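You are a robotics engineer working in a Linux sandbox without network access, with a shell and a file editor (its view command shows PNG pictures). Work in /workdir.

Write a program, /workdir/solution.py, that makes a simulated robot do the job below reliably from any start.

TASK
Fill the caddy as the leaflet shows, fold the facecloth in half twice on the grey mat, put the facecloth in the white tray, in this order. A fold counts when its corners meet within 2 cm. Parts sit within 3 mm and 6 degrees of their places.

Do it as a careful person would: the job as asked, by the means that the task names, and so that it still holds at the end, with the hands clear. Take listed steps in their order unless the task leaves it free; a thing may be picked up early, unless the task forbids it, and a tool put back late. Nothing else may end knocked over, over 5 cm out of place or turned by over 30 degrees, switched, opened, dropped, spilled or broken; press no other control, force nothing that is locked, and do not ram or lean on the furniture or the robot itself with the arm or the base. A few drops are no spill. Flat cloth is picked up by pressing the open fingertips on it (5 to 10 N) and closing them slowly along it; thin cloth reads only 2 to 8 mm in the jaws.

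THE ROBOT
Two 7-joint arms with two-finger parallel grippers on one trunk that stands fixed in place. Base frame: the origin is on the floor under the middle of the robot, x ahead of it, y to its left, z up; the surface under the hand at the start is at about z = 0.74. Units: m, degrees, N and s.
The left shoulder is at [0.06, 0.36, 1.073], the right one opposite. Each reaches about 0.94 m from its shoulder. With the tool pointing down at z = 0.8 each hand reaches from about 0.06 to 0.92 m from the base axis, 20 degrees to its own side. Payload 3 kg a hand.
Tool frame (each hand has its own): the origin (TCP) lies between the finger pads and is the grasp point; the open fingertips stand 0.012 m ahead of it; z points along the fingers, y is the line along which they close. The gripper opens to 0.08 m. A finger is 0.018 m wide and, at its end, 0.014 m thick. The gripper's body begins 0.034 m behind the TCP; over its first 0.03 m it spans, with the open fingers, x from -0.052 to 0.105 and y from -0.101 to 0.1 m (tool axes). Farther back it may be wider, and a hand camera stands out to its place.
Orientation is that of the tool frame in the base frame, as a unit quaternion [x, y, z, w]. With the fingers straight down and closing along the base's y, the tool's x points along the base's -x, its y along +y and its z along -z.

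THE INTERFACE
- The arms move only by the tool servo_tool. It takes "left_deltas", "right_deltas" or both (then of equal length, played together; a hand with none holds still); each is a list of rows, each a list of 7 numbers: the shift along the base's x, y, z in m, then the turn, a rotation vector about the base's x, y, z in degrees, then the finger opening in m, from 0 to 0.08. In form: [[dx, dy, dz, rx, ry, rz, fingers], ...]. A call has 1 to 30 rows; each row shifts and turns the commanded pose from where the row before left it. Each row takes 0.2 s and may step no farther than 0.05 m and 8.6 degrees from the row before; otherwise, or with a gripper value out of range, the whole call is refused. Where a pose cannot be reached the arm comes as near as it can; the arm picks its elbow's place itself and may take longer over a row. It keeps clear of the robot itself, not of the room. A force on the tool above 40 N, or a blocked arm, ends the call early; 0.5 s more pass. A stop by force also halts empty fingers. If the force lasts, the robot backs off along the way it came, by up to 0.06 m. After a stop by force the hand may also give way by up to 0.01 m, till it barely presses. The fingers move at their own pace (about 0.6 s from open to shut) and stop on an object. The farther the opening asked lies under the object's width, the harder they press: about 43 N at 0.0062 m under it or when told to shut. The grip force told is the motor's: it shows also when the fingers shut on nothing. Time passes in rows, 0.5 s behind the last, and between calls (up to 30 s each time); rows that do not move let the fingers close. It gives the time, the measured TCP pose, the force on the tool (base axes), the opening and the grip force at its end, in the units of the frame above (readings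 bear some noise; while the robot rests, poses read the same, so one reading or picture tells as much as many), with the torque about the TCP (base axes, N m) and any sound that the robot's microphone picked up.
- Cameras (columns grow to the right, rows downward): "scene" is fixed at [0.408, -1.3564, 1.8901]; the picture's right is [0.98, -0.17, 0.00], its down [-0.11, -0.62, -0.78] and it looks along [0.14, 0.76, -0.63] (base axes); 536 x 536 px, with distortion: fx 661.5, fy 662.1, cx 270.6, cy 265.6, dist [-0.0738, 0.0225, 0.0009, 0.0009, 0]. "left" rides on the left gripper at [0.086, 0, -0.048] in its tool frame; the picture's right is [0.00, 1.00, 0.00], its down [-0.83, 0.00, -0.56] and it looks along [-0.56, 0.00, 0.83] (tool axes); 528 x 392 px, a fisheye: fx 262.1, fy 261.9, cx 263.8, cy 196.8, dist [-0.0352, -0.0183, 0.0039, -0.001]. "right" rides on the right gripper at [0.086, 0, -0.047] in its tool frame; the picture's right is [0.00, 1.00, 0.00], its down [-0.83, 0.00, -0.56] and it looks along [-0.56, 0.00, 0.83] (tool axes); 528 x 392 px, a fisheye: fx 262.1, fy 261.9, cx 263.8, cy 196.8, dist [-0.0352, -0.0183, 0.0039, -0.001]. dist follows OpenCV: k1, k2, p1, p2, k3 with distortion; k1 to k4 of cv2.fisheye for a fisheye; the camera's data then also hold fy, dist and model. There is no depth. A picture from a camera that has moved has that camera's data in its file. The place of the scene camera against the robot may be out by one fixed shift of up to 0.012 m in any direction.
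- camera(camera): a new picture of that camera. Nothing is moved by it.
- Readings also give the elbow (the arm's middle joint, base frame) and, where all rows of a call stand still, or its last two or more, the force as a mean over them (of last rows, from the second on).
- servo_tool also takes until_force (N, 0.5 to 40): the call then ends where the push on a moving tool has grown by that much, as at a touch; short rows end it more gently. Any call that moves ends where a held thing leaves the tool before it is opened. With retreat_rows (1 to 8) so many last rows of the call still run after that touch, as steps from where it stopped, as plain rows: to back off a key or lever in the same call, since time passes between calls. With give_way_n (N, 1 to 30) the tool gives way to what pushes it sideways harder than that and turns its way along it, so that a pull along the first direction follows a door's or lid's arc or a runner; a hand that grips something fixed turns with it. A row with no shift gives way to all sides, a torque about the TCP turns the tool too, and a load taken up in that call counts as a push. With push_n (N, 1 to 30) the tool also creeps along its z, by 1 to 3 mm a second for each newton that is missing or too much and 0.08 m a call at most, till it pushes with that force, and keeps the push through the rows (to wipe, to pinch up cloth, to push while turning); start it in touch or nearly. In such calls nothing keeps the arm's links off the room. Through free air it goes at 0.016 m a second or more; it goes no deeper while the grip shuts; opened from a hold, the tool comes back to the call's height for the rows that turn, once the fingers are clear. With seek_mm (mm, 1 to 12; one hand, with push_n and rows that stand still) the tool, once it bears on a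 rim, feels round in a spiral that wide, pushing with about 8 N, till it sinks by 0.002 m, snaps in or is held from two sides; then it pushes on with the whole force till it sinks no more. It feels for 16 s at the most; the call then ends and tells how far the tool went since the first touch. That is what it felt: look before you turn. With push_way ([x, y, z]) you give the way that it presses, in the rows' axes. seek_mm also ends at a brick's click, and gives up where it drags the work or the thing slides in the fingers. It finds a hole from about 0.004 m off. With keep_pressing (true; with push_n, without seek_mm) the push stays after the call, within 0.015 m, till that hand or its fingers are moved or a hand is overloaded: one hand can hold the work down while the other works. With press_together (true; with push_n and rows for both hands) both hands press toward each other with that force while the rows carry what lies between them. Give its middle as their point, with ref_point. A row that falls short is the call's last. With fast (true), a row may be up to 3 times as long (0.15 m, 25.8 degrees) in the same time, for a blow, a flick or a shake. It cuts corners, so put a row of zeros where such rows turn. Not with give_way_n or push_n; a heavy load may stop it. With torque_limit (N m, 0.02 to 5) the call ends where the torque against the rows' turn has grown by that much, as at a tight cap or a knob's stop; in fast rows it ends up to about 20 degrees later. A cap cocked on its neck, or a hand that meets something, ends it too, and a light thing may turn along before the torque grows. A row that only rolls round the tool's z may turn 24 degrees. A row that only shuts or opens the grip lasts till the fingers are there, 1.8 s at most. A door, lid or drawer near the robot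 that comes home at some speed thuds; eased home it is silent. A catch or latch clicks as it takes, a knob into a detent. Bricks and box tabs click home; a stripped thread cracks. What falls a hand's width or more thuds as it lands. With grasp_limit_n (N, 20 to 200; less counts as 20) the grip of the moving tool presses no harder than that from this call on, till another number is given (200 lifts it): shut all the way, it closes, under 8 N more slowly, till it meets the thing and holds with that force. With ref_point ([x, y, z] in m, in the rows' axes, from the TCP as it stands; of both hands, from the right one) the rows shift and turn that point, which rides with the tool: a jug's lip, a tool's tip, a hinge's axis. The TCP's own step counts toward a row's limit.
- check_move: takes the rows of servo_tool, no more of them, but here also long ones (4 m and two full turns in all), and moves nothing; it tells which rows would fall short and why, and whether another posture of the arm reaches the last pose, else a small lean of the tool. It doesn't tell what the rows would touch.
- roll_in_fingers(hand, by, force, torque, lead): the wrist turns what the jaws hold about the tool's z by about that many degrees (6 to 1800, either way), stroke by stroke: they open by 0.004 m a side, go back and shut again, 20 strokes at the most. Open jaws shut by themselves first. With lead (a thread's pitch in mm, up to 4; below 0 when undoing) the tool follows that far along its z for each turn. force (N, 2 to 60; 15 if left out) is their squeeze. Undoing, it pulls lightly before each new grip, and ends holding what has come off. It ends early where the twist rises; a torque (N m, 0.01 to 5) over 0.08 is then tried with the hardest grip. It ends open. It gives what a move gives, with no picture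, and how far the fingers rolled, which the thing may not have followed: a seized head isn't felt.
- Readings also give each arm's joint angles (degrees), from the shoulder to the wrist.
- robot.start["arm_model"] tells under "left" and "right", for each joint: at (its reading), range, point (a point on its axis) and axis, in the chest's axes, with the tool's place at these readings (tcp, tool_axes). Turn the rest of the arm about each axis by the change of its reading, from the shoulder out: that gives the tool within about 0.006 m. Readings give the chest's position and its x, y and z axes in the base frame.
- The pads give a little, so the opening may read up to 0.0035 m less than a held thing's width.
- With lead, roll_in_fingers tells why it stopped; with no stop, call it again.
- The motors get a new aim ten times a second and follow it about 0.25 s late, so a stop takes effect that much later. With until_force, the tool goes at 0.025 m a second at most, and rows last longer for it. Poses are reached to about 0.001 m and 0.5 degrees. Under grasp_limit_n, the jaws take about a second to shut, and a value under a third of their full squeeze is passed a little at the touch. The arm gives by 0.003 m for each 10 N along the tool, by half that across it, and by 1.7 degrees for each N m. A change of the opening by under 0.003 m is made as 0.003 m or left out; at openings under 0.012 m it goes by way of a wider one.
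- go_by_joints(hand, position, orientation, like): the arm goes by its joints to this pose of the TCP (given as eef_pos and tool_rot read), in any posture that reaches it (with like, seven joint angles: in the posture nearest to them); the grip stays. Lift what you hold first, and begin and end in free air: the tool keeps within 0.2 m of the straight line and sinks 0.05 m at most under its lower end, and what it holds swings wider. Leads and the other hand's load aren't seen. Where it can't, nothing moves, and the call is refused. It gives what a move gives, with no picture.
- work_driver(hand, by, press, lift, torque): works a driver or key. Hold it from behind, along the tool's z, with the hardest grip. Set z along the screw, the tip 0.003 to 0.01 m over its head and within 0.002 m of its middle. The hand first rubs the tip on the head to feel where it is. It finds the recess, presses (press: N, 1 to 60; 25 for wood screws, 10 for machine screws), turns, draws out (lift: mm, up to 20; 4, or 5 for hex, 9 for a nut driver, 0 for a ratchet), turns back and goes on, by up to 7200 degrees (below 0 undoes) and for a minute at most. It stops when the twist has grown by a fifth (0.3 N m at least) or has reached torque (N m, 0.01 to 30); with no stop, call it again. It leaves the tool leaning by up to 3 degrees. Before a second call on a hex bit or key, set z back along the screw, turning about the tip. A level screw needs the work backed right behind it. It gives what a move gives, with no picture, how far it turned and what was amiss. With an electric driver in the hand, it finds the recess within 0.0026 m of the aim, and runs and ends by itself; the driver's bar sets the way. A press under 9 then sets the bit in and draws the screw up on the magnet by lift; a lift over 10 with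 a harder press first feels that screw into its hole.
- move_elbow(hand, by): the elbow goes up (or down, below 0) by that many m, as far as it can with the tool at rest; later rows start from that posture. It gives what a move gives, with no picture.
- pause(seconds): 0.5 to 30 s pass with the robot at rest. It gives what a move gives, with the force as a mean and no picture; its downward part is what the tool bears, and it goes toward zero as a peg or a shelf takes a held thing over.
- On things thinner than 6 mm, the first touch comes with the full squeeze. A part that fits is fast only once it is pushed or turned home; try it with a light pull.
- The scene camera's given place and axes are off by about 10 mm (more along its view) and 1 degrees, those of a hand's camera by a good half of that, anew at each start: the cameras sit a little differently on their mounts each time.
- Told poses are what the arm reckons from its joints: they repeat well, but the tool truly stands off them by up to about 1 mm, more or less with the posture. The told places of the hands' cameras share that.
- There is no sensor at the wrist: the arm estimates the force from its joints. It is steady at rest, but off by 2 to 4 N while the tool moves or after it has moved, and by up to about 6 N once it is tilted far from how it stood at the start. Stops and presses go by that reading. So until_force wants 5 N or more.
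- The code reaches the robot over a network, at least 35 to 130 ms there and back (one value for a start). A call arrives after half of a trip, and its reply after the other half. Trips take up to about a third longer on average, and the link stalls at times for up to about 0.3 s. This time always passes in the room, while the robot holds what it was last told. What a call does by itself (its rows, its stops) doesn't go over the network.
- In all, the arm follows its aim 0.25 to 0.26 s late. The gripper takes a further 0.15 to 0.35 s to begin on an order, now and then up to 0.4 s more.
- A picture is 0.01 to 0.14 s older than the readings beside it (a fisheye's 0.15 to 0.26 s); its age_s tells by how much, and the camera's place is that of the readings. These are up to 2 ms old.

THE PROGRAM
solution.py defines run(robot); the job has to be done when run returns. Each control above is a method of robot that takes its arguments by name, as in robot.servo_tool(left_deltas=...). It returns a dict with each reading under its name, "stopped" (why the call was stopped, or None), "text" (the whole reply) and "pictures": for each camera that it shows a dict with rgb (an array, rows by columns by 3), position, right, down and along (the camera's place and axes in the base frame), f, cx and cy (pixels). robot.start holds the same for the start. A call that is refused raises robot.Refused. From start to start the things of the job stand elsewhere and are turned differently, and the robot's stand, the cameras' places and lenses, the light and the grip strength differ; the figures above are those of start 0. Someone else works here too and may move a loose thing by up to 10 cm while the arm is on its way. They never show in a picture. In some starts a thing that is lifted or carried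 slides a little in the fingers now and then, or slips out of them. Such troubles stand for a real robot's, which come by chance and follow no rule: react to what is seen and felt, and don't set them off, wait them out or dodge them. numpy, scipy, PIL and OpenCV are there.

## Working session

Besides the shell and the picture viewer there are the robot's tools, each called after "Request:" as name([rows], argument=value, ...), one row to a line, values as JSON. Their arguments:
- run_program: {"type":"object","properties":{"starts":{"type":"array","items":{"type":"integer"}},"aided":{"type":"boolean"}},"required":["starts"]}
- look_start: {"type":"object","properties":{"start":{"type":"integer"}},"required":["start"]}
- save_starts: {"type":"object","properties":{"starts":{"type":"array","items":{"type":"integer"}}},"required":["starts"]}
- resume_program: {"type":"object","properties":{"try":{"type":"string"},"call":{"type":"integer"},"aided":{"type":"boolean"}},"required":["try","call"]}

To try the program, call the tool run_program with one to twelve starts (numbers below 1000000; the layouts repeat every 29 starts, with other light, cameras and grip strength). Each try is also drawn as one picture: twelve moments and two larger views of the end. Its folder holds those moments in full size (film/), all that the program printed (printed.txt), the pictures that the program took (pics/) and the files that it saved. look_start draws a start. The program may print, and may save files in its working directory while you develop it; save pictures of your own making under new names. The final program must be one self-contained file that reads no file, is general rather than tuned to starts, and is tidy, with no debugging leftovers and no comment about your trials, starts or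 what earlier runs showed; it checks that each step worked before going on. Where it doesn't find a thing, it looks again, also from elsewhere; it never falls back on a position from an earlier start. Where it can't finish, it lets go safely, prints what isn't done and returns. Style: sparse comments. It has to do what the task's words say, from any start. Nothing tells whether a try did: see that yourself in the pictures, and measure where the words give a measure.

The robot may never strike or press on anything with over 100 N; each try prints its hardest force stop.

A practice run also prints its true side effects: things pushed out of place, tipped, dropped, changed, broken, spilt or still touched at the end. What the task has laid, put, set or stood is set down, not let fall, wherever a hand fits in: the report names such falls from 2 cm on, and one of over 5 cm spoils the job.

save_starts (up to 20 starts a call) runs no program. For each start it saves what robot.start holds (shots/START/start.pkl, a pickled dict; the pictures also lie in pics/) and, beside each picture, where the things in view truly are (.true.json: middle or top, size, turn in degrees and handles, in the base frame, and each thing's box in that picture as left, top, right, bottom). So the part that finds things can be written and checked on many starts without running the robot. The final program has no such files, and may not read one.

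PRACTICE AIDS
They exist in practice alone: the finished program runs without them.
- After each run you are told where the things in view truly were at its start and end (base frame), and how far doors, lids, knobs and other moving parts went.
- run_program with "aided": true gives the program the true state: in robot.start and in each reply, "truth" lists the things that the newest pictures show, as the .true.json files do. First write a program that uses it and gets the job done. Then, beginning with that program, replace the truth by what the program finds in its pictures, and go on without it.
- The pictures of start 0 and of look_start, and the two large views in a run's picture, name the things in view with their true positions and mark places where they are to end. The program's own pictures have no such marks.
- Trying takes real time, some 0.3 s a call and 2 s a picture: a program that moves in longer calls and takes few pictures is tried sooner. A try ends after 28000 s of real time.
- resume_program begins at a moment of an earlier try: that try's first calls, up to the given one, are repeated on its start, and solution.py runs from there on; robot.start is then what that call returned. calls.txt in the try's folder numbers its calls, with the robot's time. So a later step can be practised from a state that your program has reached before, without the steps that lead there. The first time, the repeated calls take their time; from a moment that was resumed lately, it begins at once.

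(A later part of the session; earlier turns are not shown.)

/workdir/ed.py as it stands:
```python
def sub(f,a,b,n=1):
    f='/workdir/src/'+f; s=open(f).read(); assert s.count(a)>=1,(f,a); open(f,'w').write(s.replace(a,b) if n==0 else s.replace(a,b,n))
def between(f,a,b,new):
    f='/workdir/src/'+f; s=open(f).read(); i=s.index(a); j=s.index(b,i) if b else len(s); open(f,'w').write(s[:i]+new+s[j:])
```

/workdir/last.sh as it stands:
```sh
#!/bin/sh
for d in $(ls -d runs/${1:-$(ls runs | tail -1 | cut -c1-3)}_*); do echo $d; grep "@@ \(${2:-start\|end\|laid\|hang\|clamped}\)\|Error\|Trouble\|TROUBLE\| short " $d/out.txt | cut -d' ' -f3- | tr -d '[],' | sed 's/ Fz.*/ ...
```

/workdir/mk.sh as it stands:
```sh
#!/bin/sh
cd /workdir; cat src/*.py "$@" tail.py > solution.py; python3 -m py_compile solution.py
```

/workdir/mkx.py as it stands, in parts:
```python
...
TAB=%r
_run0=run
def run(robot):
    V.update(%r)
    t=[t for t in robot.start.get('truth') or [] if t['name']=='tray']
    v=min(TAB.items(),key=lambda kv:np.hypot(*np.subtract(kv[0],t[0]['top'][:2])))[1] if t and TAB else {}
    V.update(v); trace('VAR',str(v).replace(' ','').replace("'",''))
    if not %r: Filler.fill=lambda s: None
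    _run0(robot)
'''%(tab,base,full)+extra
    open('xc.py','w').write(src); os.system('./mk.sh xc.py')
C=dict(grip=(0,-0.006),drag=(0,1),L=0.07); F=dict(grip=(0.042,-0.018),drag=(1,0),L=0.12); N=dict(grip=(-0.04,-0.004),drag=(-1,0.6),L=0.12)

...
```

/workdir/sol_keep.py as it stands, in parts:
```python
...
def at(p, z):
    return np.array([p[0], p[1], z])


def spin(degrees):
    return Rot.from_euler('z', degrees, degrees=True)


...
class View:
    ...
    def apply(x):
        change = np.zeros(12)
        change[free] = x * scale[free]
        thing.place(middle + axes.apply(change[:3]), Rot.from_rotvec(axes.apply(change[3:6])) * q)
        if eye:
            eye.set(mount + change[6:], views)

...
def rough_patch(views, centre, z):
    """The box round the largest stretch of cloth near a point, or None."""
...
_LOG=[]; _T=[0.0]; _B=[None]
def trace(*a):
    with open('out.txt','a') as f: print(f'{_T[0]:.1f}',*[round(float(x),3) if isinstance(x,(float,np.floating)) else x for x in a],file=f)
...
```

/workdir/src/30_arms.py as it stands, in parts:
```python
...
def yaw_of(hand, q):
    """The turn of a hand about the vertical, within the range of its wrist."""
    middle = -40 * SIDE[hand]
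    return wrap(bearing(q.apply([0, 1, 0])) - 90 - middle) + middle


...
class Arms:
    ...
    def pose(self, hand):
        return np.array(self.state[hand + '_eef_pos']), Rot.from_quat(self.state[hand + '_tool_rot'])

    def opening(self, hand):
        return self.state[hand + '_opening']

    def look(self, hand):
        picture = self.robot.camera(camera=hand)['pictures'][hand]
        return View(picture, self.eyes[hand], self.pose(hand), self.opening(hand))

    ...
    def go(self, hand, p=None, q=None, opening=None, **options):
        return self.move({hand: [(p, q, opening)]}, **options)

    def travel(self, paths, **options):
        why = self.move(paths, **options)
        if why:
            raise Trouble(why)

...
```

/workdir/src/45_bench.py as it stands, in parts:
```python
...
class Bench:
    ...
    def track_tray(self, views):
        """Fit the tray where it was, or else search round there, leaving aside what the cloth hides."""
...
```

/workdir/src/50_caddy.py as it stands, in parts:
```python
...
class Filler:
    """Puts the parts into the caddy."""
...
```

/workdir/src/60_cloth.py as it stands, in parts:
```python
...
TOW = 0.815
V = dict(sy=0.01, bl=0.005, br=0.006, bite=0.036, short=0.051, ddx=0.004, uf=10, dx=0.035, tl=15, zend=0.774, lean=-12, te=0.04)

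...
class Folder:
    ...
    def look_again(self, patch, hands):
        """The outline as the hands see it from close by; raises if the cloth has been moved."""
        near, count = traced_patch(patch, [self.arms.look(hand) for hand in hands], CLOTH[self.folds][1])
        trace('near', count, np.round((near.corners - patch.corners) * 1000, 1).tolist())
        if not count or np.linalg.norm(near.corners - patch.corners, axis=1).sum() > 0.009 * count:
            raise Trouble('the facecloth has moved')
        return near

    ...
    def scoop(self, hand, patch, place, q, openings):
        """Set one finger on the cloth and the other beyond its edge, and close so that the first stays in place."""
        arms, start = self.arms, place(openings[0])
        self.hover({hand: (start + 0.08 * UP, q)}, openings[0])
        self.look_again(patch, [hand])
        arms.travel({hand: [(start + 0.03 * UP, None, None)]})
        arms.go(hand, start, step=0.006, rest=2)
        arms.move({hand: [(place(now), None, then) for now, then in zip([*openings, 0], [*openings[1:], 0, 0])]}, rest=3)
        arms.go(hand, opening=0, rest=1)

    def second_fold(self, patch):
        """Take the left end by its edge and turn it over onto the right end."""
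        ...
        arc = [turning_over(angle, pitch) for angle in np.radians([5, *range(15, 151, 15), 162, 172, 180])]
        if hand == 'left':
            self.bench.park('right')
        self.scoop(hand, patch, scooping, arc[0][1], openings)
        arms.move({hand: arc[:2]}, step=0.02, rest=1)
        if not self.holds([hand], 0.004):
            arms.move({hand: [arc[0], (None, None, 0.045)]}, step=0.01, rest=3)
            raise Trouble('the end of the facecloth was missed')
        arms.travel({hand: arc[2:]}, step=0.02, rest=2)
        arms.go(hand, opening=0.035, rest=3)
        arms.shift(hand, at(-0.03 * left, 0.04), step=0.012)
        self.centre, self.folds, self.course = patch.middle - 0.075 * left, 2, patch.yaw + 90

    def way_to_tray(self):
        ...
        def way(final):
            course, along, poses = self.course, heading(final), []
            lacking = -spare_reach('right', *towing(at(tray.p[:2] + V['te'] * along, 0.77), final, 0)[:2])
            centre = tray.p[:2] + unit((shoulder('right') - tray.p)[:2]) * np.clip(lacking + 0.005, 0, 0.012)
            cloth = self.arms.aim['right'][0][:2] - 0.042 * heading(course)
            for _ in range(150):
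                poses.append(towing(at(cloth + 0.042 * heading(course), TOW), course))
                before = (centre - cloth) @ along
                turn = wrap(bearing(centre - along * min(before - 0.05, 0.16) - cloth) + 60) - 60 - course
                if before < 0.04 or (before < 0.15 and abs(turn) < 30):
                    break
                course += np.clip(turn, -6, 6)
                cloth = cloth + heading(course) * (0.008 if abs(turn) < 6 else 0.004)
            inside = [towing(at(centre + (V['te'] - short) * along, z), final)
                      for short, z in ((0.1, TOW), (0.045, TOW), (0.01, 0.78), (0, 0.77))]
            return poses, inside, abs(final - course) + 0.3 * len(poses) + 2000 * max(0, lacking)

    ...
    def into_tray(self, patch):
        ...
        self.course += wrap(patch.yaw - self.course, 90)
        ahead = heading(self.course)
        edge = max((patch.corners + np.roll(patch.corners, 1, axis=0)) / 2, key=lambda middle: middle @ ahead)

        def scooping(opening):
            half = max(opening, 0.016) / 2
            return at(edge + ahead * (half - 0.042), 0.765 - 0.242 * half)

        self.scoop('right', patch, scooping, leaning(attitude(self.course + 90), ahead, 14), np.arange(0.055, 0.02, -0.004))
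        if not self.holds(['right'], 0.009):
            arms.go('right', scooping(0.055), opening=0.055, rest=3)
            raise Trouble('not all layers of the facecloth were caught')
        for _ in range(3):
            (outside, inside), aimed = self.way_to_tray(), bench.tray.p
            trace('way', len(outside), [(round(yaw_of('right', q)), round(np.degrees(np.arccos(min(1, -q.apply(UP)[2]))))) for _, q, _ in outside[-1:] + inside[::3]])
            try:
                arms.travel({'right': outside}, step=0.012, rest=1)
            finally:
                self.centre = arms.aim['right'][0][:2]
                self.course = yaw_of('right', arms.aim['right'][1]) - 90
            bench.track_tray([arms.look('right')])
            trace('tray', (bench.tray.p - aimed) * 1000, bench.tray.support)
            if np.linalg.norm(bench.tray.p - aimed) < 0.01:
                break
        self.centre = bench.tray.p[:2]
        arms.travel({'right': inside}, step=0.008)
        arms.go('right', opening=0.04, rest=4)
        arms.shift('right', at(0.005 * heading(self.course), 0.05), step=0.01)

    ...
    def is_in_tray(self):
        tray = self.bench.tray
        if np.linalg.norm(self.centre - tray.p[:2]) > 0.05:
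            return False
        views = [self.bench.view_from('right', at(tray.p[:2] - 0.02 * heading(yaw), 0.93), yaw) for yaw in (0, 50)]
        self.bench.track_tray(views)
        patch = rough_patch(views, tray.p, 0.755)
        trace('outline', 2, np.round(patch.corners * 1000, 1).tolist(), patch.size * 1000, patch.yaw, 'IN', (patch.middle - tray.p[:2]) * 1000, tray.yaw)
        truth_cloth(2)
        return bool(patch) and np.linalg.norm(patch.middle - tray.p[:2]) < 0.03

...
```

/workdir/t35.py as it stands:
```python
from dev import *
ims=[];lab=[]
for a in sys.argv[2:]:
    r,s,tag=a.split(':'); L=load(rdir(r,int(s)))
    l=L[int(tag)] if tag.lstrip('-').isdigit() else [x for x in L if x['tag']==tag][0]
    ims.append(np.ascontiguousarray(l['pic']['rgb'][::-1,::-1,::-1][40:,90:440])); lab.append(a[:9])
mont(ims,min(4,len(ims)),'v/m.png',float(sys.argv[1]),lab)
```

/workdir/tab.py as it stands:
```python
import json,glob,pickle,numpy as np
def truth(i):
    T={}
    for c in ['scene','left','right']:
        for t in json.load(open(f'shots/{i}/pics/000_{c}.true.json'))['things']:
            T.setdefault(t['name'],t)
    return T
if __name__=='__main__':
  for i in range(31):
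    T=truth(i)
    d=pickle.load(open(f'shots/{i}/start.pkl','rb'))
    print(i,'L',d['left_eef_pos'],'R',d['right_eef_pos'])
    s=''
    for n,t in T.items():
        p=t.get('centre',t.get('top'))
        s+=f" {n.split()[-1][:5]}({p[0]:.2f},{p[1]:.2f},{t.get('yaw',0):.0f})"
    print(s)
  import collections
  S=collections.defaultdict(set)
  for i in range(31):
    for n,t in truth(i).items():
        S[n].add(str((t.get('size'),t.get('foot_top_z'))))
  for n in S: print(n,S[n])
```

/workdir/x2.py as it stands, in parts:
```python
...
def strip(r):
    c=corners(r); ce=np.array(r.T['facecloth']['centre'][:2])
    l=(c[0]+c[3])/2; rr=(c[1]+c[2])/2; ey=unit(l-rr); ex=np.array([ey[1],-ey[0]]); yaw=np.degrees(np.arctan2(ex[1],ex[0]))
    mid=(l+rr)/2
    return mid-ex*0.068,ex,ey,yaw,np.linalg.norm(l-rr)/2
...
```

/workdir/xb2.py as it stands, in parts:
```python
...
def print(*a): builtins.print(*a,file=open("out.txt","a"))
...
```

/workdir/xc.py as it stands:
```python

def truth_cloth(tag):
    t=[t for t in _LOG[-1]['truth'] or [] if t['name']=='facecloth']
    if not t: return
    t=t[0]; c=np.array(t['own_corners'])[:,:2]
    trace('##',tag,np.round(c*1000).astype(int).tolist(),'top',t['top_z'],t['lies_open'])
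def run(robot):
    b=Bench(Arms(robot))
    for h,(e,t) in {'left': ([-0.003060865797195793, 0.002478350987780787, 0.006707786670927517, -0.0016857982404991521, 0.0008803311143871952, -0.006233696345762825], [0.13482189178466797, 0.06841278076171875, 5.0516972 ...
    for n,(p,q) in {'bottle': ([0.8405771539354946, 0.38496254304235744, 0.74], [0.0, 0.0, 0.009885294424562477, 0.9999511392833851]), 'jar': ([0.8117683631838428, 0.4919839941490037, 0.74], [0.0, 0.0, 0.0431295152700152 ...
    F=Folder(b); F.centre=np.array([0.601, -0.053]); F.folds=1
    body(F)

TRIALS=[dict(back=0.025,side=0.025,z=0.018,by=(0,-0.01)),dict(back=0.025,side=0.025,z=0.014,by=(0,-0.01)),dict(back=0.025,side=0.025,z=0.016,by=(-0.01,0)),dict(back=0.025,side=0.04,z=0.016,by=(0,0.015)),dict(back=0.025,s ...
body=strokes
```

Request:
resume_program(try="075_start132", call=56, aided=true)

```text
start 132: the program ran to its end; ended at 183 s after 32 calls; force stops 0; side effects: none; picture: runs/077_start132/film.png
truly, at the start (base frame, m): manicure caddy middle [0.752, 0.221, 0.752], turned 92.0 degrees; hand mist bottle middle [0.841, 0.385, 0.783], turned 78.0 degrees; cotton pad jar middle [0.812, 0.491, 0.765], turned -120.0 degrees; buffer block middle [0.749, 0.4, 0.782], turned 4.0 degrees; hand balm tub middle [0.564, 0.354, 0.766], turned 49.0 degrees; finger bowl middle [0.578, 0.503, 0.757], turned -29.0 degrees; cuticle oil dropper middle [0.62, 0.294, 0.775], turned -128.0 degrees; scrubbing brush middle [0.598, 0.151, 0.752], turned 126.0 degrees; wooden jar lid middle [0.593, -0.416, 0.753], turned -78.0 degrees; facecloth middle [0.707, -0.082, 0.743], its own corners [[0.543, 0.056, 0.743], [0.579, -0.243, 0.743], [0.861, -0.215, 0.743], [0.826, 0.083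, 0.744]], 100% lying open; grey mat top [0.695, -0.06, 0.74], turned -90.0 degrees; tray top [0.788, -0.383, 0.744], turned -72.0 degrees; white tray middle [0.788, -0.383, 0.755], turned -72.0 degrees
truly, at the end (base frame, m): manicure caddy middle [0.752, 0.221, 0.752], turned 92.0 degrees; hand mist bottle middle [0.841, 0.385, 0.783], turned 78.0 degrees; cotton pad jar middle [0.812, 0.491, 0.765], turned -120.0 degrees; buffer block middle [0.749, 0.4, 0.782], turned 4.0 degrees; hand balm tub middle [0.564, 0.354, 0.766], turned 49.0 degrees; finger bowl middle [0.578, 0.503, 0.757], turned -29.0 degrees; cuticle oil dropper middle [0.62, 0.294, 0.775], turned -128.0 degrees; scrubbing brush middle [0.598, 0.151, 0.752], turned 126.0 degrees; wooden jar lid middle [0.593, -0.416, 0.753], turned -78.0 degrees; facecloth middle [0.599, -0.137, 0.753], its own corners [[0.658, -0.2, 0.766], [0.646, -0.217, 0.743], [0.662, -0.223, 0.744], [0.66, -0.217, 0.752]], 30% lying open; grey mat top [0.695, -0.06, 0.74], turned -90.0 degrees; tray top [0.788, -0.383, 0.744], turned -72.0 degrees; white tray middle [0.788, -0.383, 0.755], turned -72.0 degrees; manicure leaflet middle [0.993, 0.052, 0.873], turned -96.0 degrees
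```

```bash
cd /workdir; ./last.sh; python3 t35.py 0.8 77:132:0 77:132:1 77:132:2 77:132:5
```

```text
runs/077_start132
start c0 10 23 27 c2 16 -4 1 c3 13 2 9 MAX 28 c1-tcp 69 -137 -187 top 0.781 0.29 op 0.08
laid F -0.2 1.1 2.2 -0.6 0.7 1.6
end c0 11 20 26 c2 16 -5 1 c3 14 1 9 MAX 25 c1-tcp 55 -76 -187 top 0.781 0.3 op 0.08
laid F 0.3 2.4 4.2 0.2 4.6 4.0
end c0 12 19 23 c2 17 -5 1 c3 14 1 9 MAX 25 c1-tcp 53 -86 -187 top 0.78 0.3 op 0.08
laid F 0.8 1.5 3.7 1.9 0.7 2.2
end c0 12 18 23 c2 16 -6 1 c3 15 1 9 MAX 24 c1-tcp 44 -88 -188 top 0.781 0.3 op 0.08
laid F -0.8 0.9 2.0 0.1 -0.8 2.2
end c0 12 18 23 c2 16 -6 1 c3 14 1 10 MAX 24 c1-tcp 45 -74 -187 top 0.782 0.29 op 0.08
laid F -0.3 2.0 2.3 0.2 2.5 1.1
end c0 12 17 23 c2 16 -6 1 c3 14 0 9 MAX 23 c1-tcp 44 -94 -187 top 0.781 0.3 op 0.08
```

View /workdir/v/m.png

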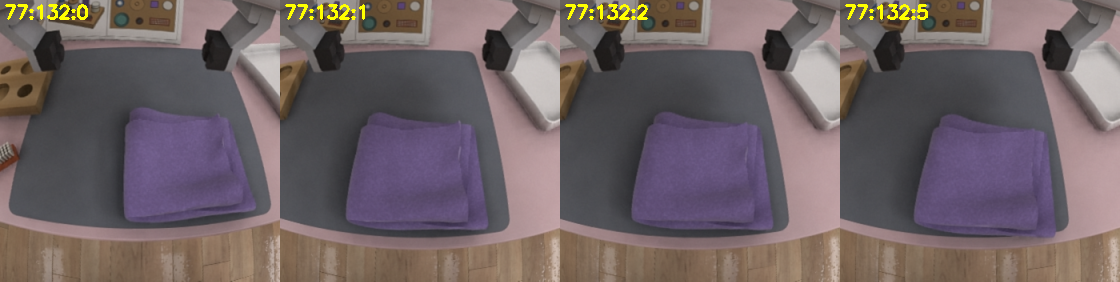

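```bash
cd /workdir; python3 - <<'E'
from ed import *
f='60_cloth.py'
sub(f,"""        self.bench.track_tray(views)
        patch = rough_patch(views, tray.p, 0.755)
""","""        patch = rough_patch(views, tray.p, 0.755)
        self.bench.track_tray(views)
""")
sub(f,"""        if not count or np.linalg.norm(near.corners - patch.corners, axis=1).sum() > 0.009 * count:
""","""        if not any(0 < shift < 0.012 for shift in np.linalg.norm(near.corners - patch.corners, axis=1)):
""")
E
for d in runs/067_* runs/075_*; do echo -n "$(basename $d) "; grep -m3 " pinch " $d/out.txt | tail -1 | sed 's/.*pinch //; s/F\[[^]]*\]//g' | tr -d '\n,'; grep -m1 "## 0" $d/out.txt | cut -d' ' -f4-11 | tr -d '\n,[]'; echo; done | cut -c1-170 | head -22; grep -B3 -A16 -m1 " near " runs/075_start132/out.txt | cut -c1-220
```

```text
067_start100 r [0.6477 -0.1758 0.7654]  op0.0186 g29.9 559 37 584 -257 859 -252 842 48
067_start103 r [0.6537 -0.1695 0.7663]  op0.0182 g38.9 543 56 579 -243 861 -215 826 83
067_start106 r [0.6486 -0.272 0.7649]  op0.0187 g30.1 592 24 547 -273 826 -321 870 -23
067_start111 r [0.6431 -0.2175 0.7652]  op0.0167 g41.3 558 13 581 -287 864 -271 841 29
067_start112 r [0.6495 -0.2208 0.7649]  op0.0165 g35.6 522 32 535 -269 819 -262 805 38
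067_start114 r [0.6526 -0.069 0.7644]  op0.0158 g31.8 542 189 556 -112 840 -106 826 195
067_start90 r [0.6495 -0.2201 0.7642]  op0.0167 g27.1 591 50 594 -252 878 -254 874 47
067_start92 r [0.6499 -0.0721 0.7667]  op0.0157 g27.7 599 205 590 -96 873 -110 882 191
067_start94 r [0.6503 -0.2664 0.7638]  op0.0153 g34.6 572 -46 573 -347 856 -352 856 -51
067_start96 r [0.6467 -0.1669 0.7668]  op0.0186 g25.1 598 86 578 -214 861 -238 880 62
075_start119 l [0.7379 0.0297 0.7558]  op0.0062 g6.4 r [0.7421 -0.2355 0.7561]  op0.0065 g9.0 591 50 594 -252 878 -254 874 47
075_start121 l [0.7473 0.178 0.7567]  op0.0105 g1.1 r [0.7411 -0.0836 0.7566]  op0.0109 g0.9 stopped in row 8 (right hand): the held thing left the tool;599 205 590 -96 8
075_start123 l [0.7207 -0.0687 0.7556]  op0.0068 g7.6 r [0.7208 -0.3317 0.7561]  op0.0065 g8.1 572 -46 573 -347 856 -352 856 -51
075_start125 l [0.7431 0.0544 0.7559]  op0.0043 g34.7 r [0.7275 -0.2084 0.756]  op0.0061 g12.4 598 86 578 -214 861 -238 880 62
075_start129 l [0.7013 0.0621 0.7561]  op0.0084 g0.3 r [0.7001 -0.2003 0.7568]  op0.0096 g0.1 stopped in row 8 (right hand): the held thing left the tool;559 37 584 -257 
075_start132 l [0.6919 0.0519 0.7562]  op0.0069 g6.6 r [0.7246 -0.211 0.7562]  op0.0061 g10.3 543 56 579 -243 861 -215 826 83
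075_start135 l [0.7346 -0.02 0.7562]  op0.006 g8.2 r [0.6965 -0.2806 0.7558]  op0.0046 g43.7 592 24 547 -273 826 -321 870 -23
075_start140 l [0.7079 0.0024 0.7555]  op0.0042 g41.1 r [0.7284 -0.2595 0.7564]  op0.0045 g41.1 558 13 581 -287 864 -271 841 29
075_start141 l [0.6709 0.0146 0.7564]  op0.0058 g7.2 r [0.6823 -0.2465 0.7572]  op0.0055 g14.8 stopped in row 9 (right hand): the held thing left the tool;522 32 535 -269
075_start143 l [0.6917 0.1741 0.7561]  op0.0044 g39.9 r [0.7051 -0.0905 0.757]  op0.0066 g25.4 542 189 556 -112 840 -106 826 195
075_start144 l [0.697 0.0683 0.756]  op0.0043 g43.3 r [0.7043 -0.1935 0.7557]  op0.007 g8.3 565 97 570 -204 853 -206 849 95
61.4 ## 0 [[543, 56], [579, -243], [861, -215], [826, 83]] top 0.745 1.0
73.5   pic 13 call 32 look_again 
73.5   pic 14 call 33 look_again 
73.5 near 4 [[-1.9, 0.5], [-1.5, -0.4], [-0.5, -1.7], [-0.7, 0.7]]
78.1   call 36 press l [0.6914, 0.0521, 0.7569] F[0.4, 0.7, 4.7] op0.055 g0.0 r [0.7247, -0.2112, 0.7561] F[-3.0, 0.1, 9.5] op0.055 g0.1 
86.8   call 37 pinch l [0.6919, 0.0519, 0.7562] F[-0.6, -0.2, 9.9] op0.0069 g6.6 r [0.7246, -0.211, 0.7562] F[-1.3, -0.7, 7.6] op0.0061 g10.3 
88.0 holds [0.0069, 0.0061]
108.8   pic 15 call 46 outline 
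108.8 outline 1 [[529.5, 97.6], [530.7, -210.3], [671.6, -201.5], [669.0, 100.0]] [140.3 304.7] 0.952
108.8 ## 1 [[662, 103], [656, -197], [672, -202], [666, 98]] top 0.76 0.56
108.8 scoop right 0 0.006
111.5   pic 16 call 48 look_again 
111.5 near 2 [[0.0, 0.0], [0.0, 0.0], [-3.9, -2.1], [0.8, -1.6]]
120.3 holds [0.0067]
131.3   pic 17 call 58 outline 
131.3 outline 2 [[535.5, -42.4], [534.0, -201.1], [672.6, -191.7], [687.8, -50.8]] [145.5 150. ] -1.515
131.3 ## 2 [[669, -168], [659, -191], [675, -195], [672, -189]] top 0.781 0.29
134.3   pic 18 call 60 into_tray 
141.4   pic 19 call 62 look_again 
141.4 near 2 [[0.0, 0.0], [0.0, 0.0], [3.5, 2.9], [-2.1, 5.0]]
```

```bash
cd /workdir; python3 - <<'E'
from ed import *
f='60_cloth.py'
sub(f,"""        arms.go(hand, opening=0, rest=1)
""","""        arms.go(hand, opening=0, rest=1)
        peek(self, hand, 'clamp', patch.yaw)
""")
sub(f,"""        arms.travel({hand: arc[2:]}, step=0.02, rest=2)
""","""        arms.travel({hand: arc[2:]}, step=0.02, rest=2)
        peek(self, hand, 'over', patch.yaw)
""")
sub(f,"""        arms.travel({'right': inside}, step=0.008)
""","""        peek(self, 'right', 'entry', self.course - 90, False)
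        arms.travel({'right': inside}, step=0.008)
        peek(self, 'right', 'laid', yaw_of('right', inside[-1][1]) - 180)
""")
sub(f,"for short, z in ((0.1, TOW), (0.045, TOW), (0.01, 0.78), (0, 0.77))]","for short, z in ((0.1, V['zr']), (V['rs'], V['zr']), (0.01, 0.782), (0, 0.77))]")
sub(f,"return at(edge + ahead * (half - 0.042), 0.765 - 0.242 * half)","return at(edge + ahead * (half - V['sb']), V['sz'] - 0.242 * half)")
sub(f,"np.arange(0.055, 0.02, -0.004)","np.arange(V['sb'] + 0.013, 0.02, -0.004)")
sub(f,"lean=-12, te=0.04)","lean=-12, te=0.04, zr=0.815, rs=0.045, sb=0.042, sz=0.765)")
sub(f,"bl=0.005, br=0.006","bl=0.003, br=0.003")
E
cat > mkx2.py <<'E'
# usage: mk({start: overrides}) ; the start is recognised by the order of tray place and a hash-free key (scene picture mean)
import os,pickle,numpy as np
from tab import truth as truth0
HOOK='''

def truth_cloth(tag):
    t=[t for t in _LOG[-1]['truth'] or [] if t['name']=='facecloth']
    if not t: return
    t=t[0]; c=np.array(t['own_corners'])[:,:2]
    trace('##',tag,np.round(c*1000).astype(int).tolist(),'top',t['top_z'],t['lies_open'])
def peek(F,hand,tag,yaw,look=True):
    if look: F.arms.look(hand)
    t=[t for t in _LOG[-1]['truth'] or [] if t['name']=='facecloth']
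    if not t: return
    t=t[0]; c=np.array(t['own_corners']); p,q=F.arms.pose(hand)
    trace('%%',tag,F.folds,np.round(spin(-yaw).apply(c-p)*1000).astype(int).tolist(),round(F.arms.opening(hand)*1000,1),F.arms.state[hand+'_grip_force'],F.arms.state[hand+'_contact_force'][2],len(_LOG)-1)
'''
def mk(variants, full=False, base=dict(sy=-0.02), extra=''):
    """variants: {layout: [dicts]} or list; picked by the try's folder name if it can be seen"""
    src=HOOK+'''
TAB=%r
_run0=run
def run(robot):
    V.update(%r)
    t=[t for t in robot.start.get('truth') or [] if t['name']=='tray']
    v=min(TAB.items(),key=lambda kv:np.hypot(*np.subtract(kv[0],t[0]['top'][:2])))[1] if t and TAB else {}
    V.update(v); trace('VAR',str(v).replace(' ','').replace("'",''))
    if not %r: Filler.fill=lambda s: None
    _run0(robot)
'''%({tuple(truth0(s%29)['tray']['top'][:2]):v for s,v in variants.items()},base,full)+extra
    open('xc.py','w').write(src); os.system('./mk.sh xc.py')
E
cat > sd.py <<'E'
import glob,sys,re,numpy as np
for r in sys.argv[1:]:
  for d in sorted(glob.glob(f'runs/{int(r):03d}_*'),key=lambda d:int(d.split('start')[1])):
    o=d.split('start')[1]; yaw=0
    for l in open(d+'/out.txt'):
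        w=l.split()
        if len(w)<2: continue
        if w[1]=='VAR': o+=' '+w[2].replace('0.','.').strip('{}')
        if w[1]=='outline': P=np.array(eval(l[l.index('[['):l.index(']]')+2]))
        if w[1]=='%%':
            c=np.array(eval(l[l.index('[['):l.index(']]')+2])); m=c-c[1]
            if w[3]=='1': o+=' [%s c0 %d,%d c3 %d,%d op%s g%.0f]'%(w[2][0],*c[0,1:],*c[3,1:],w[-4],float(w[-3]))
            else: o+=' [%s %d %d %d|%d%s]'%(w[2][0],m[0,1],m[2,1],m[3,1],c[1,1],' op%s'%w[-4] if w[2]=='clamp' else '')
            last=w[2]
        if w[1]=='##' and w[2]!='0':
            c=np.array(eval(l[l.index('[['):l.index(']]')+2]))
            if w[2]=='1': o+=' L%d R%d,%d'%((c[3]-c[0])[0],*(c[2]-c[1]))
            else:
                k=np.argmin(np.linalg.norm(P-c.mean(0),axis=1)); e=P[k]-P[k-1]+P[(k+1)%4]-P[k-2]; a=np.arctan2(e[1],e[0]) if k!=2 else 0
                R=np.array([[np.cos(a),-np.sin(a)],[np.sin(a),np.cos(a)]]); m=np.round((c-c[1])@R).astype(int)
                o+=' ==(%d,%d)(%d,%d)(%d,%d) M%.0f t%s'%(*m[0],*m[2],*m[3],max(np.linalg.norm(a-b) for a in c for b in c),w[-2][3:].ljust(2,'0'))+('\n    ' if k==2 else '')
        if (w[1]=='TROUBLE' and 'facecloth' in l) or 'Error' in l or 'Trouble:' in l or 'Refused' in l: o+=' !!'+l.strip()[-40:]
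    print(o[:520])
E
python3 -c "
from mkx2 import *
A=dict(bite=.036,short=.051);B=dict(bite=.044,short=.059);C=dict(bite=.048,short=.064);D=dict(bite=.026,short=.036)
mk({3:{**A,'zr':.845},5:{**B,'zr':.845},7:{**B,'sb':.052},9:{**C,'zr':.845},16:{**A,'sb':.052},19:{**C,'sb':.052},24:{**B,'sb':.052,'zr':.845},25:{**A,'sz':.761},27:{**B,'sz':.761},28:{**D,'zr':.845}})"
```

```text
(no output)
```

Request:
run_program(starts=[148,150,152,154,161,164,169,170,172,173], aided=true)

```text
start 148: the program ran to its end; ended at 170 s after 79 calls; force stops 0; side effects: none; picture: runs/078_start148/film.png
truly, at the start (base frame, m): manicure caddy middle [0.776, 0.211, 0.752], turned -96.0 degrees; hand mist bottle middle [0.568, 0.383, 0.783], turned 156.0 degrees; cotton pad jar middle [0.571, 0.227, 0.765], turned 38.0 degrees; buffer block middle [0.747, 0.382, 0.782], turned 96.0 degrees; hand balm tub middle [0.645, 0.261, 0.766], turned 168.0 degrees; finger bowl middle [0.561, 0.314, 0.757], turned -100.0 degrees; cuticle oil dropper middle [0.657, 0.135, 0.775], turned 173.0 degrees; scrubbing brush middle [0.562, 0.109, 0.752], turned -53.0 degrees; wooden jar lid middle [0.581, -0.396, 0.753], turned -5.0 degrees; facecloth middle [0.739, -0.105, 0.743], its own corners [[0.591, 0.05, 0.743], [0.594, -0.252, 0.743], [0.878, -0.254, 0.743], [0.874, 0.047, 0.744]], 100% lying open; grey mat top [0.695, -0.11, 0.74], turned -90.0 degrees; tray top [0.822, -0.437, 0.744], turned -79.0 degrees
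truly, at the end (base frame, m): manicure caddy middle [0.776, 0.211, 0.752], turned -96.0 degrees; hand mist bottle middle [0.568, 0.383, 0.783], turned 156.0 degrees; cotton pad jar middle [0.571, 0.227, 0.765], turned 38.0 degrees; buffer block middle [0.747, 0.382, 0.782], turned 96.0 degrees; hand balm tub middle [0.645, 0.261, 0.766], turned 168.0 degrees; finger bowl middle [0.561, 0.314, 0.757], turned -100.0 degrees; cuticle oil dropper middle [0.657, 0.135, 0.775], turned 173.0 degrees; scrubbing brush middle [0.562, 0.109, 0.752], turned -53.0 degrees; wooden jar lid middle [0.581, -0.396, 0.753], turned -5.0 degrees; facecloth middle [0.824, -0.435, 0.758], its own corners [[0.742, -0.401, 0.771], [0.753, -0.382, 0.747], [0.738, -0.384, 0.751], [0.737, -0.379, 0.758]], 27% lying open; grey mat top [0.695, -0.11, 0.74], turned -90.0 degrees; tray top [0.822, -0.437, 0.744], turned -79.0 degrees; white tray middle [0.822, -0.437, 0.755], turned -79.0 degrees

start 150: the program ran to its end; ended at 188 s after 82 calls; force stops 0; side effects: none; picture: runs/078_start150/film.png
truly, at the start (base frame, m): manicure caddy middle [0.818, 0.366, 0.752], turned -85.0 degrees; hand mist bottle middle [0.643, 0.298, 0.783], turned 116.0 degrees; cotton pad jar middle [0.635, 0.431, 0.765], turned -77.0 degrees; buffer block middle [0.594, 0.527, 0.782], turned -106.0 degrees; hand balm tub middle [0.557, 0.369, 0.766], turned -144.0 degrees; finger bowl middle [0.58, 0.612, 0.757], turned 117.0 degrees; cuticle oil dropper middle [0.561, 0.285, 0.775], turned 55.0 degrees; scrubbing brush middle [0.808, 0.573, 0.752], turned -81.0 degrees; wooden jar lid middle [0.584, -0.189, 0.753], turned -175.0 degrees; facecloth middle [0.741, 0.045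, 0.743], its own corners [[0.599, 0.205, 0.743], [0.59, -0.096, 0.743], [0.873, -0.11, 0.743], [0.882, 0.191, 0.744]], 100% lying open; grey mat top [0.695, 0.04, 0.74], turned -90.0 degrees; tray top [0.77, -0.32, 0.744], turned -68.0 degrees; white tray middle [0.77, -0.32, 0.755], turned -68.0 degrees
truly, at the end (base frame, m): manicure caddy middle [0.818, 0.366, 0.752], turned -85.0 degrees; hand mist bottle middle [0.643, 0.298, 0.783], turned 116.0 degrees; cotton pad jar middle [0.635, 0.431, 0.765], turned -77.0 degrees; buffer block middle [0.594, 0.527, 0.782], turned -106.0 degrees; hand balm tub middle [0.557, 0.369, 0.766], turned -144.0 degrees; finger bowl middle [0.58, 0.612, 0.757], turned 117.0 degrees; cuticle oil dropper middle [0.561, 0.285, 0.775], turned 55.0 degrees; scrubbing brush middle [0.808, 0.573, 0.752], turned -81.0 degrees; wooden jar lid middle [0.584, -0.189, 0.753], turned -175.0 degrees; facecloth middle [0.765, -0.303, 0.757], its own corners [[0.68, -0.284, 0.768], [0.679, -0.272, 0.747], [0.669, -0.273, 0.752], [0.67, -0.27, 0.759]], 27% lying open; grey mat top [0.695, 0.04, 0.74], turned -90.0 degrees; tray top [0.771, -0.32, 0.744], turned -68.0 degrees; white tray middle [0.771, -0.32, 0.755], turned -68.0 degrees

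start 152: the program ran to its end; ended at 178 s after 79 calls; force stops 0; side effects: none; picture: runs/078_start152/film.png
truly, at the start (base frame, m): manicure caddy middle [0.803, 0.163, 0.752], turned 81.0 degrees; hand mist bottle middle [0.731, 0.386, 0.783], turned -117.0 degrees; cotton pad jar middle [0.666, 0.211, 0.765], turned 91.0 degrees; buffer block middle [0.659, 0.341, 0.782], turned -15.0 degrees; hand balm tub middle [0.634, 0.101, 0.766], turned 119.0 degrees; finger bowl middle [0.569, 0.308, 0.757], turned 112.0 degrees; cuticle oil dropper middle [0.639, 0.275, 0.775], turned -141.0 degrees; scrubbing brush middle [0.569, 0.164, 0.752], turned -78.0 degrees; wooden jar lid middle [0.664, -0.465, 0.753], turned 122.0 degrees; facecloth middle [0.719, -0.202, 0.743], its own corners [[0.572, -0.046, 0.743], [0.573, -0.347, 0.743], [0.856, -0.352, 0.743], [0.856, -0.051, 0.744]], 100% lying open; grey mat top [0.695, -0.16, 0.74], turned -90.0 degrees; tray top [0.84, -0.488, 0.744], turned -106.0 degrees
truly, at the end (base frame, m): manicure caddy middle [0.803, 0.163, 0.752], turned 81.0 degrees; hand mist bottle middle [0.731, 0.386, 0.783], turned -117.0 degrees; cotton pad jar middle [0.666, 0.211, 0.765], turned 91.0 degrees; buffer block middle [0.659, 0.341, 0.782], turned -15.0 degrees; hand balm tub middle [0.634, 0.101, 0.766], turned 119.0 degrees; finger bowl middle [0.569, 0.308, 0.757], turned 112.0 degrees; cuticle oil dropper middle [0.639, 0.275, 0.775], turned -141.0 degrees; scrubbing brush middle [0.569, 0.164, 0.752], turned -78.0 degrees; wooden jar lid middle [0.664, -0.465, 0.753], turned 122.0 degrees; facecloth middle [0.838, -0.484, 0.757], its own corners [[0.768, -0.53, 0.77], [0.751, -0.518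, 0.748], [0.745, -0.526, 0.753], [0.744, -0.521, 0.762]], 28% lying open; grey mat top [0.695, -0.16, 0.74], turned -90.0 degrees; tray top [0.84, -0.488, 0.744], turned -106.0 degrees; white tray middle [0.84, -0.488, 0.755], turned -106.0 degrees

start 154: the program ran to its end; ended at 176 s after 81 calls; force stops 0; side effects: none; picture: runs/078_start154/film.png
truly, at the start (base frame, m): manicure caddy middle [0.823, 0.326, 0.752], turned 90.0 degrees; hand mist bottle middle [0.581, 0.398, 0.783], turned 177.0 degrees; cotton pad jar middle [0.674, 0.418, 0.765], turned -111.0 degrees; buffer block middle [0.714, 0.274, 0.782], turned 125.0 degrees; hand balm tub middle [0.787, 0.144, 0.766], turned -58.0 degrees; finger bowl middle [0.676, 0.145, 0.757], turned 105.0 degrees; cuticle oil dropper middle [0.591, 0.186, 0.775], turned -161.0 degrees; scrubbing brush middle [0.592, 0.309, 0.752], turned 111.0 degrees; wooden jar lid middle [0.555, -0.436, 0.753], turned -141.0 degrees; facecloth middle [0.734, -0.079, 0.743], its own corners [[0.598, 0.086, 0.743], [0.578, -0.214, 0.743], [0.861, -0.238, 0.743], [0.88, 0.062, 0.744]], 100% lying open; grey mat top [0.695, -0.06, 0.74], turned -90.0 degrees; tray top [0.739, -0.363, 0.744], turned -74.0 degrees; white tray middle [0.739, -0.363, 0.755], turned -74.0 degrees
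truly, at the end (base frame, m): manicure caddy middle [0.823, 0.326, 0.752], turned 90.0 degrees; hand mist bottle middle [0.581, 0.398, 0.783], turned 177.0 degrees; cotton pad jar middle [0.674, 0.418, 0.765], turned -111.0 degrees; buffer block middle [0.714, 0.274, 0.782], turned 125.0 degrees; hand balm tub middle [0.787, 0.144, 0.766], turned -58.0 degrees; finger bowl middle [0.676, 0.145, 0.757], turned 105.0 degrees; cuticle oil dropper middle [0.591, 0.186, 0.775], turned -161.0 degrees; scrubbing brush middle [0.592, 0.309, 0.752], turned 111.0 degrees; wooden jar lid middle [0.555, -0.436, 0.753], turned -141.0 degrees; facecloth middle [0.74, -0.363, 0.758], its own corners [[0.652, -0.351, 0.767], [0.656, -0.321, 0.748], [0.645, -0.33, 0.753], [0.647, -0.333, 0.761]], 27% lying open; grey mat top [0.695, -0.06, 0.74], turned -90.0 degrees; tray top [0.739, -0.364, 0.744], turned -74.0 degrees; white tray middle [0.739, -0.364, 0.755], turned -74.0 degrees

start 161: the program ran to its end; ended at 179 s after 81 calls; force stops 0; side effects: none; picture: runs/078_start161/film.png
truly, at the start (base frame, m): manicure caddy middle [0.752, 0.221, 0.752], turned 92.0 degrees; hand mist bottle middle [0.841, 0.385, 0.783], turned 78.0 degrees; cotton pad jar middle [0.812, 0.491, 0.765], turned -120.0 degrees; buffer block middle [0.749, 0.4, 0.782], turned 4.0 degrees; hand balm tub middle [0.564, 0.354, 0.766], turned 49.0 degrees; finger bowl middle [0.578, 0.503, 0.757], turned -29.0 degrees; cuticle oil dropper middle [0.62, 0.294, 0.775], turned -128.0 degrees; scrubbing brush middle [0.598, 0.151, 0.752], turned 126.0 degrees; wooden jar lid middle [0.593, -0.416, 0.753], turned -78.0 degrees; facecloth middle [0.707, -0.082, 0.743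], its own corners [[0.543, 0.056, 0.743], [0.579, -0.243, 0.743], [0.861, -0.215, 0.743], [0.826, 0.083, 0.744]], 100% lying open; grey mat top [0.695, -0.06, 0.74], turned -90.0 degrees; tray top [0.788, -0.383, 0.744], turned -72.0 degrees
truly, at the end (base frame, m): manicure caddy middle [0.752, 0.221, 0.752], turned 92.0 degrees; hand mist bottle middle [0.841, 0.385, 0.783], turned 78.0 degrees; cotton pad jar middle [0.812, 0.491, 0.765], turned -120.0 degrees; buffer block middle [0.749, 0.4, 0.782], turned 4.0 degrees; hand balm tub middle [0.564, 0.354, 0.766], turned 49.0 degrees; finger bowl middle [0.578, 0.503, 0.757], turned -29.0 degrees; cuticle oil dropper middle [0.62, 0.294, 0.775], turned -128.0 degrees; scrubbing brush middle [0.598, 0.151, 0.752], turned 126.0 degrees; wooden jar lid middle [0.593, -0.416, 0.753], turned -78.0 degrees; facecloth middle [0.789, -0.383, 0.758], its own corners [[0.705, -0.359, 0.77], [0.715, -0.334, 0.747], [0.698, -0.34, 0.748], [0.694, -0.339, 0.755]], 27% lying open; grey mat top [0.695, -0.06, 0.74], turned -90.0 degrees; tray top [0.788, -0.383, 0.744], turned -72.0 degrees; white tray middle [0.788, -0.383, 0.755], turned -72.0 degrees

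start 164: the program ran to its end; ended at 177 s after 79 calls; force stops 0; side effects: none; picture: runs/078_start164/film.png
truly, at the start (base frame, m): manicure caddy middle [0.801, 0.151, 0.752], turned -94.0 degrees; hand mist bottle middle [0.829, 0.358, 0.783], turned 142.0 degrees; cotton pad jar middle [0.59, 0.208, 0.765], turned -98.0 degrees; buffer block middle [0.675, 0.191, 0.782], turned -67.0 degrees; hand balm tub middle [0.643, 0.285, 0.766], turned -86.0 degrees; finger bowl middle [0.515, 0.296, 0.757], turned 120.0 degrees; cuticle oil dropper middle [0.714, 0.328, 0.775], turned 121.0 degrees; scrubbing brush middle [0.621, 0.051, 0.752], turned -73.0 degrees; wooden jar lid middle [0.615, -0.397, 0.753], turned 50.0 degrees; facecloth middle [0.713, -0.152, 0.743], its own corners [[0.592, 0.024, 0.743], [0.547, -0.273, 0.743], [0.826, -0.321, 0.743], [0.87, -0.023, 0.744]], 100% lying open; grey mat top [0.695, -0.16, 0.74], turned -90.0 degrees; tray top [0.792, -0.474, 0.744], turned -102.0 degrees; white tray middle [0.792, -0.474, 0.755], turned -102.0 degrees
truly, at the end (base frame, m): manicure caddy middle [0.801, 0.151, 0.752], turned -94.0 degrees; hand mist bottle middle [0.829, 0.358, 0.783], turned 142.0 degrees; cotton pad jar middle [0.59, 0.208, 0.765], turned -98.0 degrees; buffer block middle [0.675, 0.191, 0.782], turned -67.0 degrees; hand balm tub middle [0.643, 0.285, 0.766], turned -86.0 degrees; finger bowl middle [0.515, 0.296, 0.757], turned 120.0 degrees; cuticle oil dropper middle [0.714, 0.328, 0.775], turned 121.0 degrees; scrubbing brush middle [0.622, 0.051, 0.752], turned -72.0 degrees; wooden jar lid middle [0.615, -0.397, 0.753], turned 50.0 degrees; facecloth middle [0.794, -0.481,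 0.758], its own corners [[0.734, -0.419, 0.768], [0.755, -0.396, 0.748], [0.74, -0.392, 0.752], [0.738, -0.4, 0.763]], 28% lying open; grey mat top [0.695, -0.16, 0.74], turned -90.0 degrees; tray top [0.792, -0.474, 0.744], turned -102.0 degrees; white tray middle [0.792, -0.474, 0.755], turned -102.0 degrees

start 169: the program ran to its end; ended at 177 s after 81 calls; force stops 0; side effects: none; picture: runs/078_start169/film.png
truly, at the start (base frame, m): manicure caddy middle [0.789, 0.262, 0.752], turned -85.0 degrees; hand mist bottle middle [0.596, 0.359, 0.783], turned -112.0 degrees; cotton pad jar middle [0.663, 0.27, 0.765], turned -13.0 degrees; buffer block middle [0.675, 0.187, 0.782], turned -11.0 degrees; hand balm tub middle [0.564, 0.215, 0.766], turned -46.0 degrees; finger bowl middle [0.746, 0.45, 0.757], turned -36.0 degrees; cuticle oil dropper middle [0.542, 0.35, 0.775], turned -130.0 degrees; scrubbing brush middle [0.635, 0.107, 0.752], turned 130.0 degrees; wooden jar lid middle [0.54, -0.427, 0.753], turned -79.0 degrees; facecloth middle [0.716, -0.131, 0.743], its own corners [[0.558, 0.013, 0.743], [0.581, -0.287, 0.743], [0.864, -0.271, 0.743], [0.841, 0.029, 0.744]], 100% lying open; grey mat top [0.695, -0.11, 0.74], turned -90.0 degrees; tray top [0.709, -0.396, 0.744], turned -90.0 degrees; white tray middle [0.709, -0.396, 0.755], turned -90.0 degrees
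truly, at the end (base frame, m): manicure caddy middle [0.789, 0.262, 0.752], turned -85.0 degrees; hand mist bottle middle [0.596, 0.359, 0.783], turned -112.0 degrees; cotton pad jar middle [0.663, 0.27, 0.765], turned -13.0 degrees; buffer block middle [0.675, 0.187, 0.782], turned -11.0 degrees; hand balm tub middle [0.564, 0.215, 0.766], turned -46.0 degrees; finger bowl middle [0.746, 0.45, 0.757], turned -36.0 degrees; cuticle oil dropper middle [0.542, 0.35, 0.775], turned -130.0 degrees; scrubbing brush middle [0.635, 0.107, 0.752], turned 130.0 degrees; wooden jar lid middle [0.54, -0.427, 0.753], turned -79.0 degrees; facecloth middle [0.711, -0.402, 0.757], its own corners [[0.643, -0.353, 0.767], [0.662, -0.325, 0.748], [0.643, -0.325, 0.747], [0.642, -0.328, 0.754]], 28% lying open; grey mat top [0.695, -0.11, 0.74], turned -90.0 degrees; tray top [0.709, -0.396, 0.744], turned -90.0 degrees; white tray middle [0.709, -0.396, 0.755], turned -90.0 degrees

start 170: the program ran to its end; ended at 168 s after 79 calls; force stops 0; side effects: none; picture: runs/078_start170/film.png
truly, at the start (base frame, m): manicure caddy middle [0.776, 0.332, 0.752], turned -97.0 degrees; hand mist bottle middle [0.64, 0.391, 0.783], turned 154.0 degrees; cotton pad jar middle [0.832, 0.083, 0.765], turned 73.0 degrees; buffer block middle [0.632, 0.154, 0.782], turned 178.0 degrees; hand balm tub middle [0.56, 0.09, 0.766], turned -67.0 degrees; finger bowl middle [0.567, 0.406, 0.757], turned 118.0 degrees; cuticle oil dropper middle [0.582, 0.29, 0.775], turned 141.0 degrees; scrubbing brush middle [0.586, 0.219, 0.752], turned -179.0 degrees; wooden jar lid middle [0.539, -0.348, 0.753], turned -177.0 degrees; facecloth middle [0.675, -0.118, 0.743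], its own corners [[0.522, 0.032, 0.743], [0.535, -0.269, 0.743], [0.819, -0.262, 0.743], [0.805, 0.038, 0.744]], 100% lying open; grey mat top [0.695, -0.11, 0.74], turned -90.0 degrees; tray top [0.731, -0.43, 0.744], turned -77.0 degrees
truly, at the end (base frame, m): manicure caddy middle [0.776, 0.332, 0.752], turned -97.0 degrees; hand mist bottle middle [0.64, 0.391, 0.783], turned 154.0 degrees; cotton pad jar middle [0.832, 0.083, 0.765], turned 73.0 degrees; buffer block middle [0.632, 0.154, 0.782], turned 178.0 degrees; hand balm tub middle [0.56, 0.09, 0.766], turned -67.0 degrees; finger bowl middle [0.567, 0.406, 0.757], turned 118.0 degrees; cuticle oil dropper middle [0.582, 0.29, 0.775], turned 141.0 degrees; scrubbing brush middle [0.586, 0.219, 0.752], turned -179.0 degrees; wooden jar lid middle [0.539, -0.348, 0.753], turned -177.0 degrees; facecloth middle [0.733, -0.425, 0.758], its own corners [[0.65, -0.395, 0.772], [0.659, -0.367, 0.748], [0.644, -0.378, 0.749], [0.644, -0.376, 0.757]], 27% lying open; grey mat top [0.695, -0.11, 0.74], turned -90.0 degrees; tray top [0.731, -0.43, 0.744], turned -77.0 degrees; white tray middle [0.731, -0.43, 0.755], turned -77.0 degrees

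start 172: the program ran to its end; ended at 191 s after 84 calls; force stops 0; side effects: none; picture: runs/078_start172/film.png
truly, at the start (base frame, m): manicure caddy middle [0.8, 0.335, 0.752], turned 77.0 degrees; hand mist bottle middle [0.633, 0.629, 0.783], turned 39.0 degrees; cotton pad jar middle [0.61, 0.367, 0.765], turned -2.0 degrees; buffer block middle [0.525, 0.371, 0.782], turned -5.0 degrees; hand balm tub middle [0.646, 0.292, 0.766], turned -33.0 degrees; finger bowl middle [0.565, 0.448, 0.757], turned -94.0 degrees; cuticle oil dropper middle [0.561, 0.595, 0.775], turned 171.0 degrees; scrubbing brush middle [0.563, 0.251, 0.752], turned 105.0 degrees; wooden jar lid middle [0.563, -0.192, 0.753], turned -153.0 degrees; facecloth middle [0.696, 0.039, 0.743], its own corners [[0.542, 0.189, 0.743], [0.556, -0.112, 0.743], [0.84, -0.106, 0.743], [0.826, 0.195, 0.744]], 100% lying open; grey mat top [0.695, 0.04, 0.74], turned -90.0 degrees; tray top [0.816, -0.249, 0.744], turned -89.0 degrees
truly, at the end (base frame, m): manicure caddy middle [0.8, 0.335, 0.752], turned 77.0 degrees; hand mist bottle middle [0.633, 0.629, 0.783], turned 39.0 degrees; cotton pad jar middle [0.61, 0.367, 0.765], turned -2.0 degrees; buffer block middle [0.525, 0.371, 0.782], turned -5.0 degrees; hand balm tub middle [0.646, 0.292, 0.766], turned -33.0 degrees; finger bowl middle [0.565, 0.448, 0.757], turned -94.0 degrees; cuticle oil dropper middle [0.561, 0.595, 0.775], turned 171.0 degrees; scrubbing brush middle [0.563, 0.251, 0.752], turned 105.0 degrees; wooden jar lid middle [0.563, -0.192, 0.753], turned -153.0 degrees; facecloth middle [0.814, -0.241, 0.757], its own corners [[0.74, -0.203, 0.766], [0.758, -0.156, 0.749], [0.741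, -0.17, 0.748], [0.739, -0.178, 0.756]], 29% lying open; grey mat top [0.695, 0.04, 0.74], turned -90.0 degrees; tray top [0.816, -0.249, 0.744], turned -89.0 degrees; white tray middle [0.816, -0.249, 0.755], turned -89.0 degrees

start 173: the program ran to its end; ended at 239 s after 121 calls; force stops 0; side effects: none; picture: runs/078_start173/film.png
truly, at the start (base frame, m): manicure caddy middle [0.809, 0.347, 0.752], turned -97.0 degrees; hand mist bottle middle [0.559, 0.354, 0.783], turned 108.0 degrees; cotton pad jar middle [0.652, 0.463, 0.765], turned -60.0 degrees; buffer block middle [0.605, 0.222, 0.782], turned 59.0 degrees; hand balm tub middle [0.725, 0.147, 0.766], turned 138.0 degrees; finger bowl middle [0.68, 0.302, 0.757], turned -3.0 degrees; cuticle oil dropper middle [0.569, 0.27, 0.775], turned 73.0 degrees; scrubbing brush middle [0.646, 0.144, 0.752], turned -155.0 degrees; wooden jar lid middle [0.554, -0.277, 0.753], turned -53.0 degrees; facecloth middle [0.714, -0.057, 0.743], its own corners [[0.565, 0.097, 0.743], [0.57, -0.204, 0.743], [0.853, -0.206, 0.743], [0.849, 0.095, 0.744]], 100% lying open; grey mat top [0.695, -0.06, 0.74], turned -90.0 degrees; tray top [0.788, -0.41, 0.744], turned -65.0 degrees
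truly, at the end (base frame, m): manicure caddy middle [0.809, 0.347, 0.752], turned -97.0 degrees; cotton pad jar middle [0.652, 0.463, 0.765], turned -60.0 degrees; buffer block middle [0.605, 0.222, 0.782], turned 59.0 degrees; hand balm tub middle [0.725, 0.147, 0.766], turned 138.0 degrees; finger bowl middle [0.68, 0.302, 0.757], turned -3.0 degrees; scrubbing brush middle [0.646, 0.144, 0.752], turned -155.0 degrees; wooden jar lid middle [0.554, -0.277, 0.753], turned -53.0 degrees; facecloth middle [0.791, -0.41, 0.757], its own corners [[0.702, -0.392, 0.769], [0.709, -0.38, 0.747], [0.696, -0.382, 0.752], [0.694, -0.374, 0.758]], 27% lying open; grey mat top [0.695, -0.06, 0.74], turned -90.0 degrees; tray top [0.788, -0.41, 0.744], turned -65.0 degrees; white tray middle [0.788, -0.41, 0.755], turned -65.0 degrees
```

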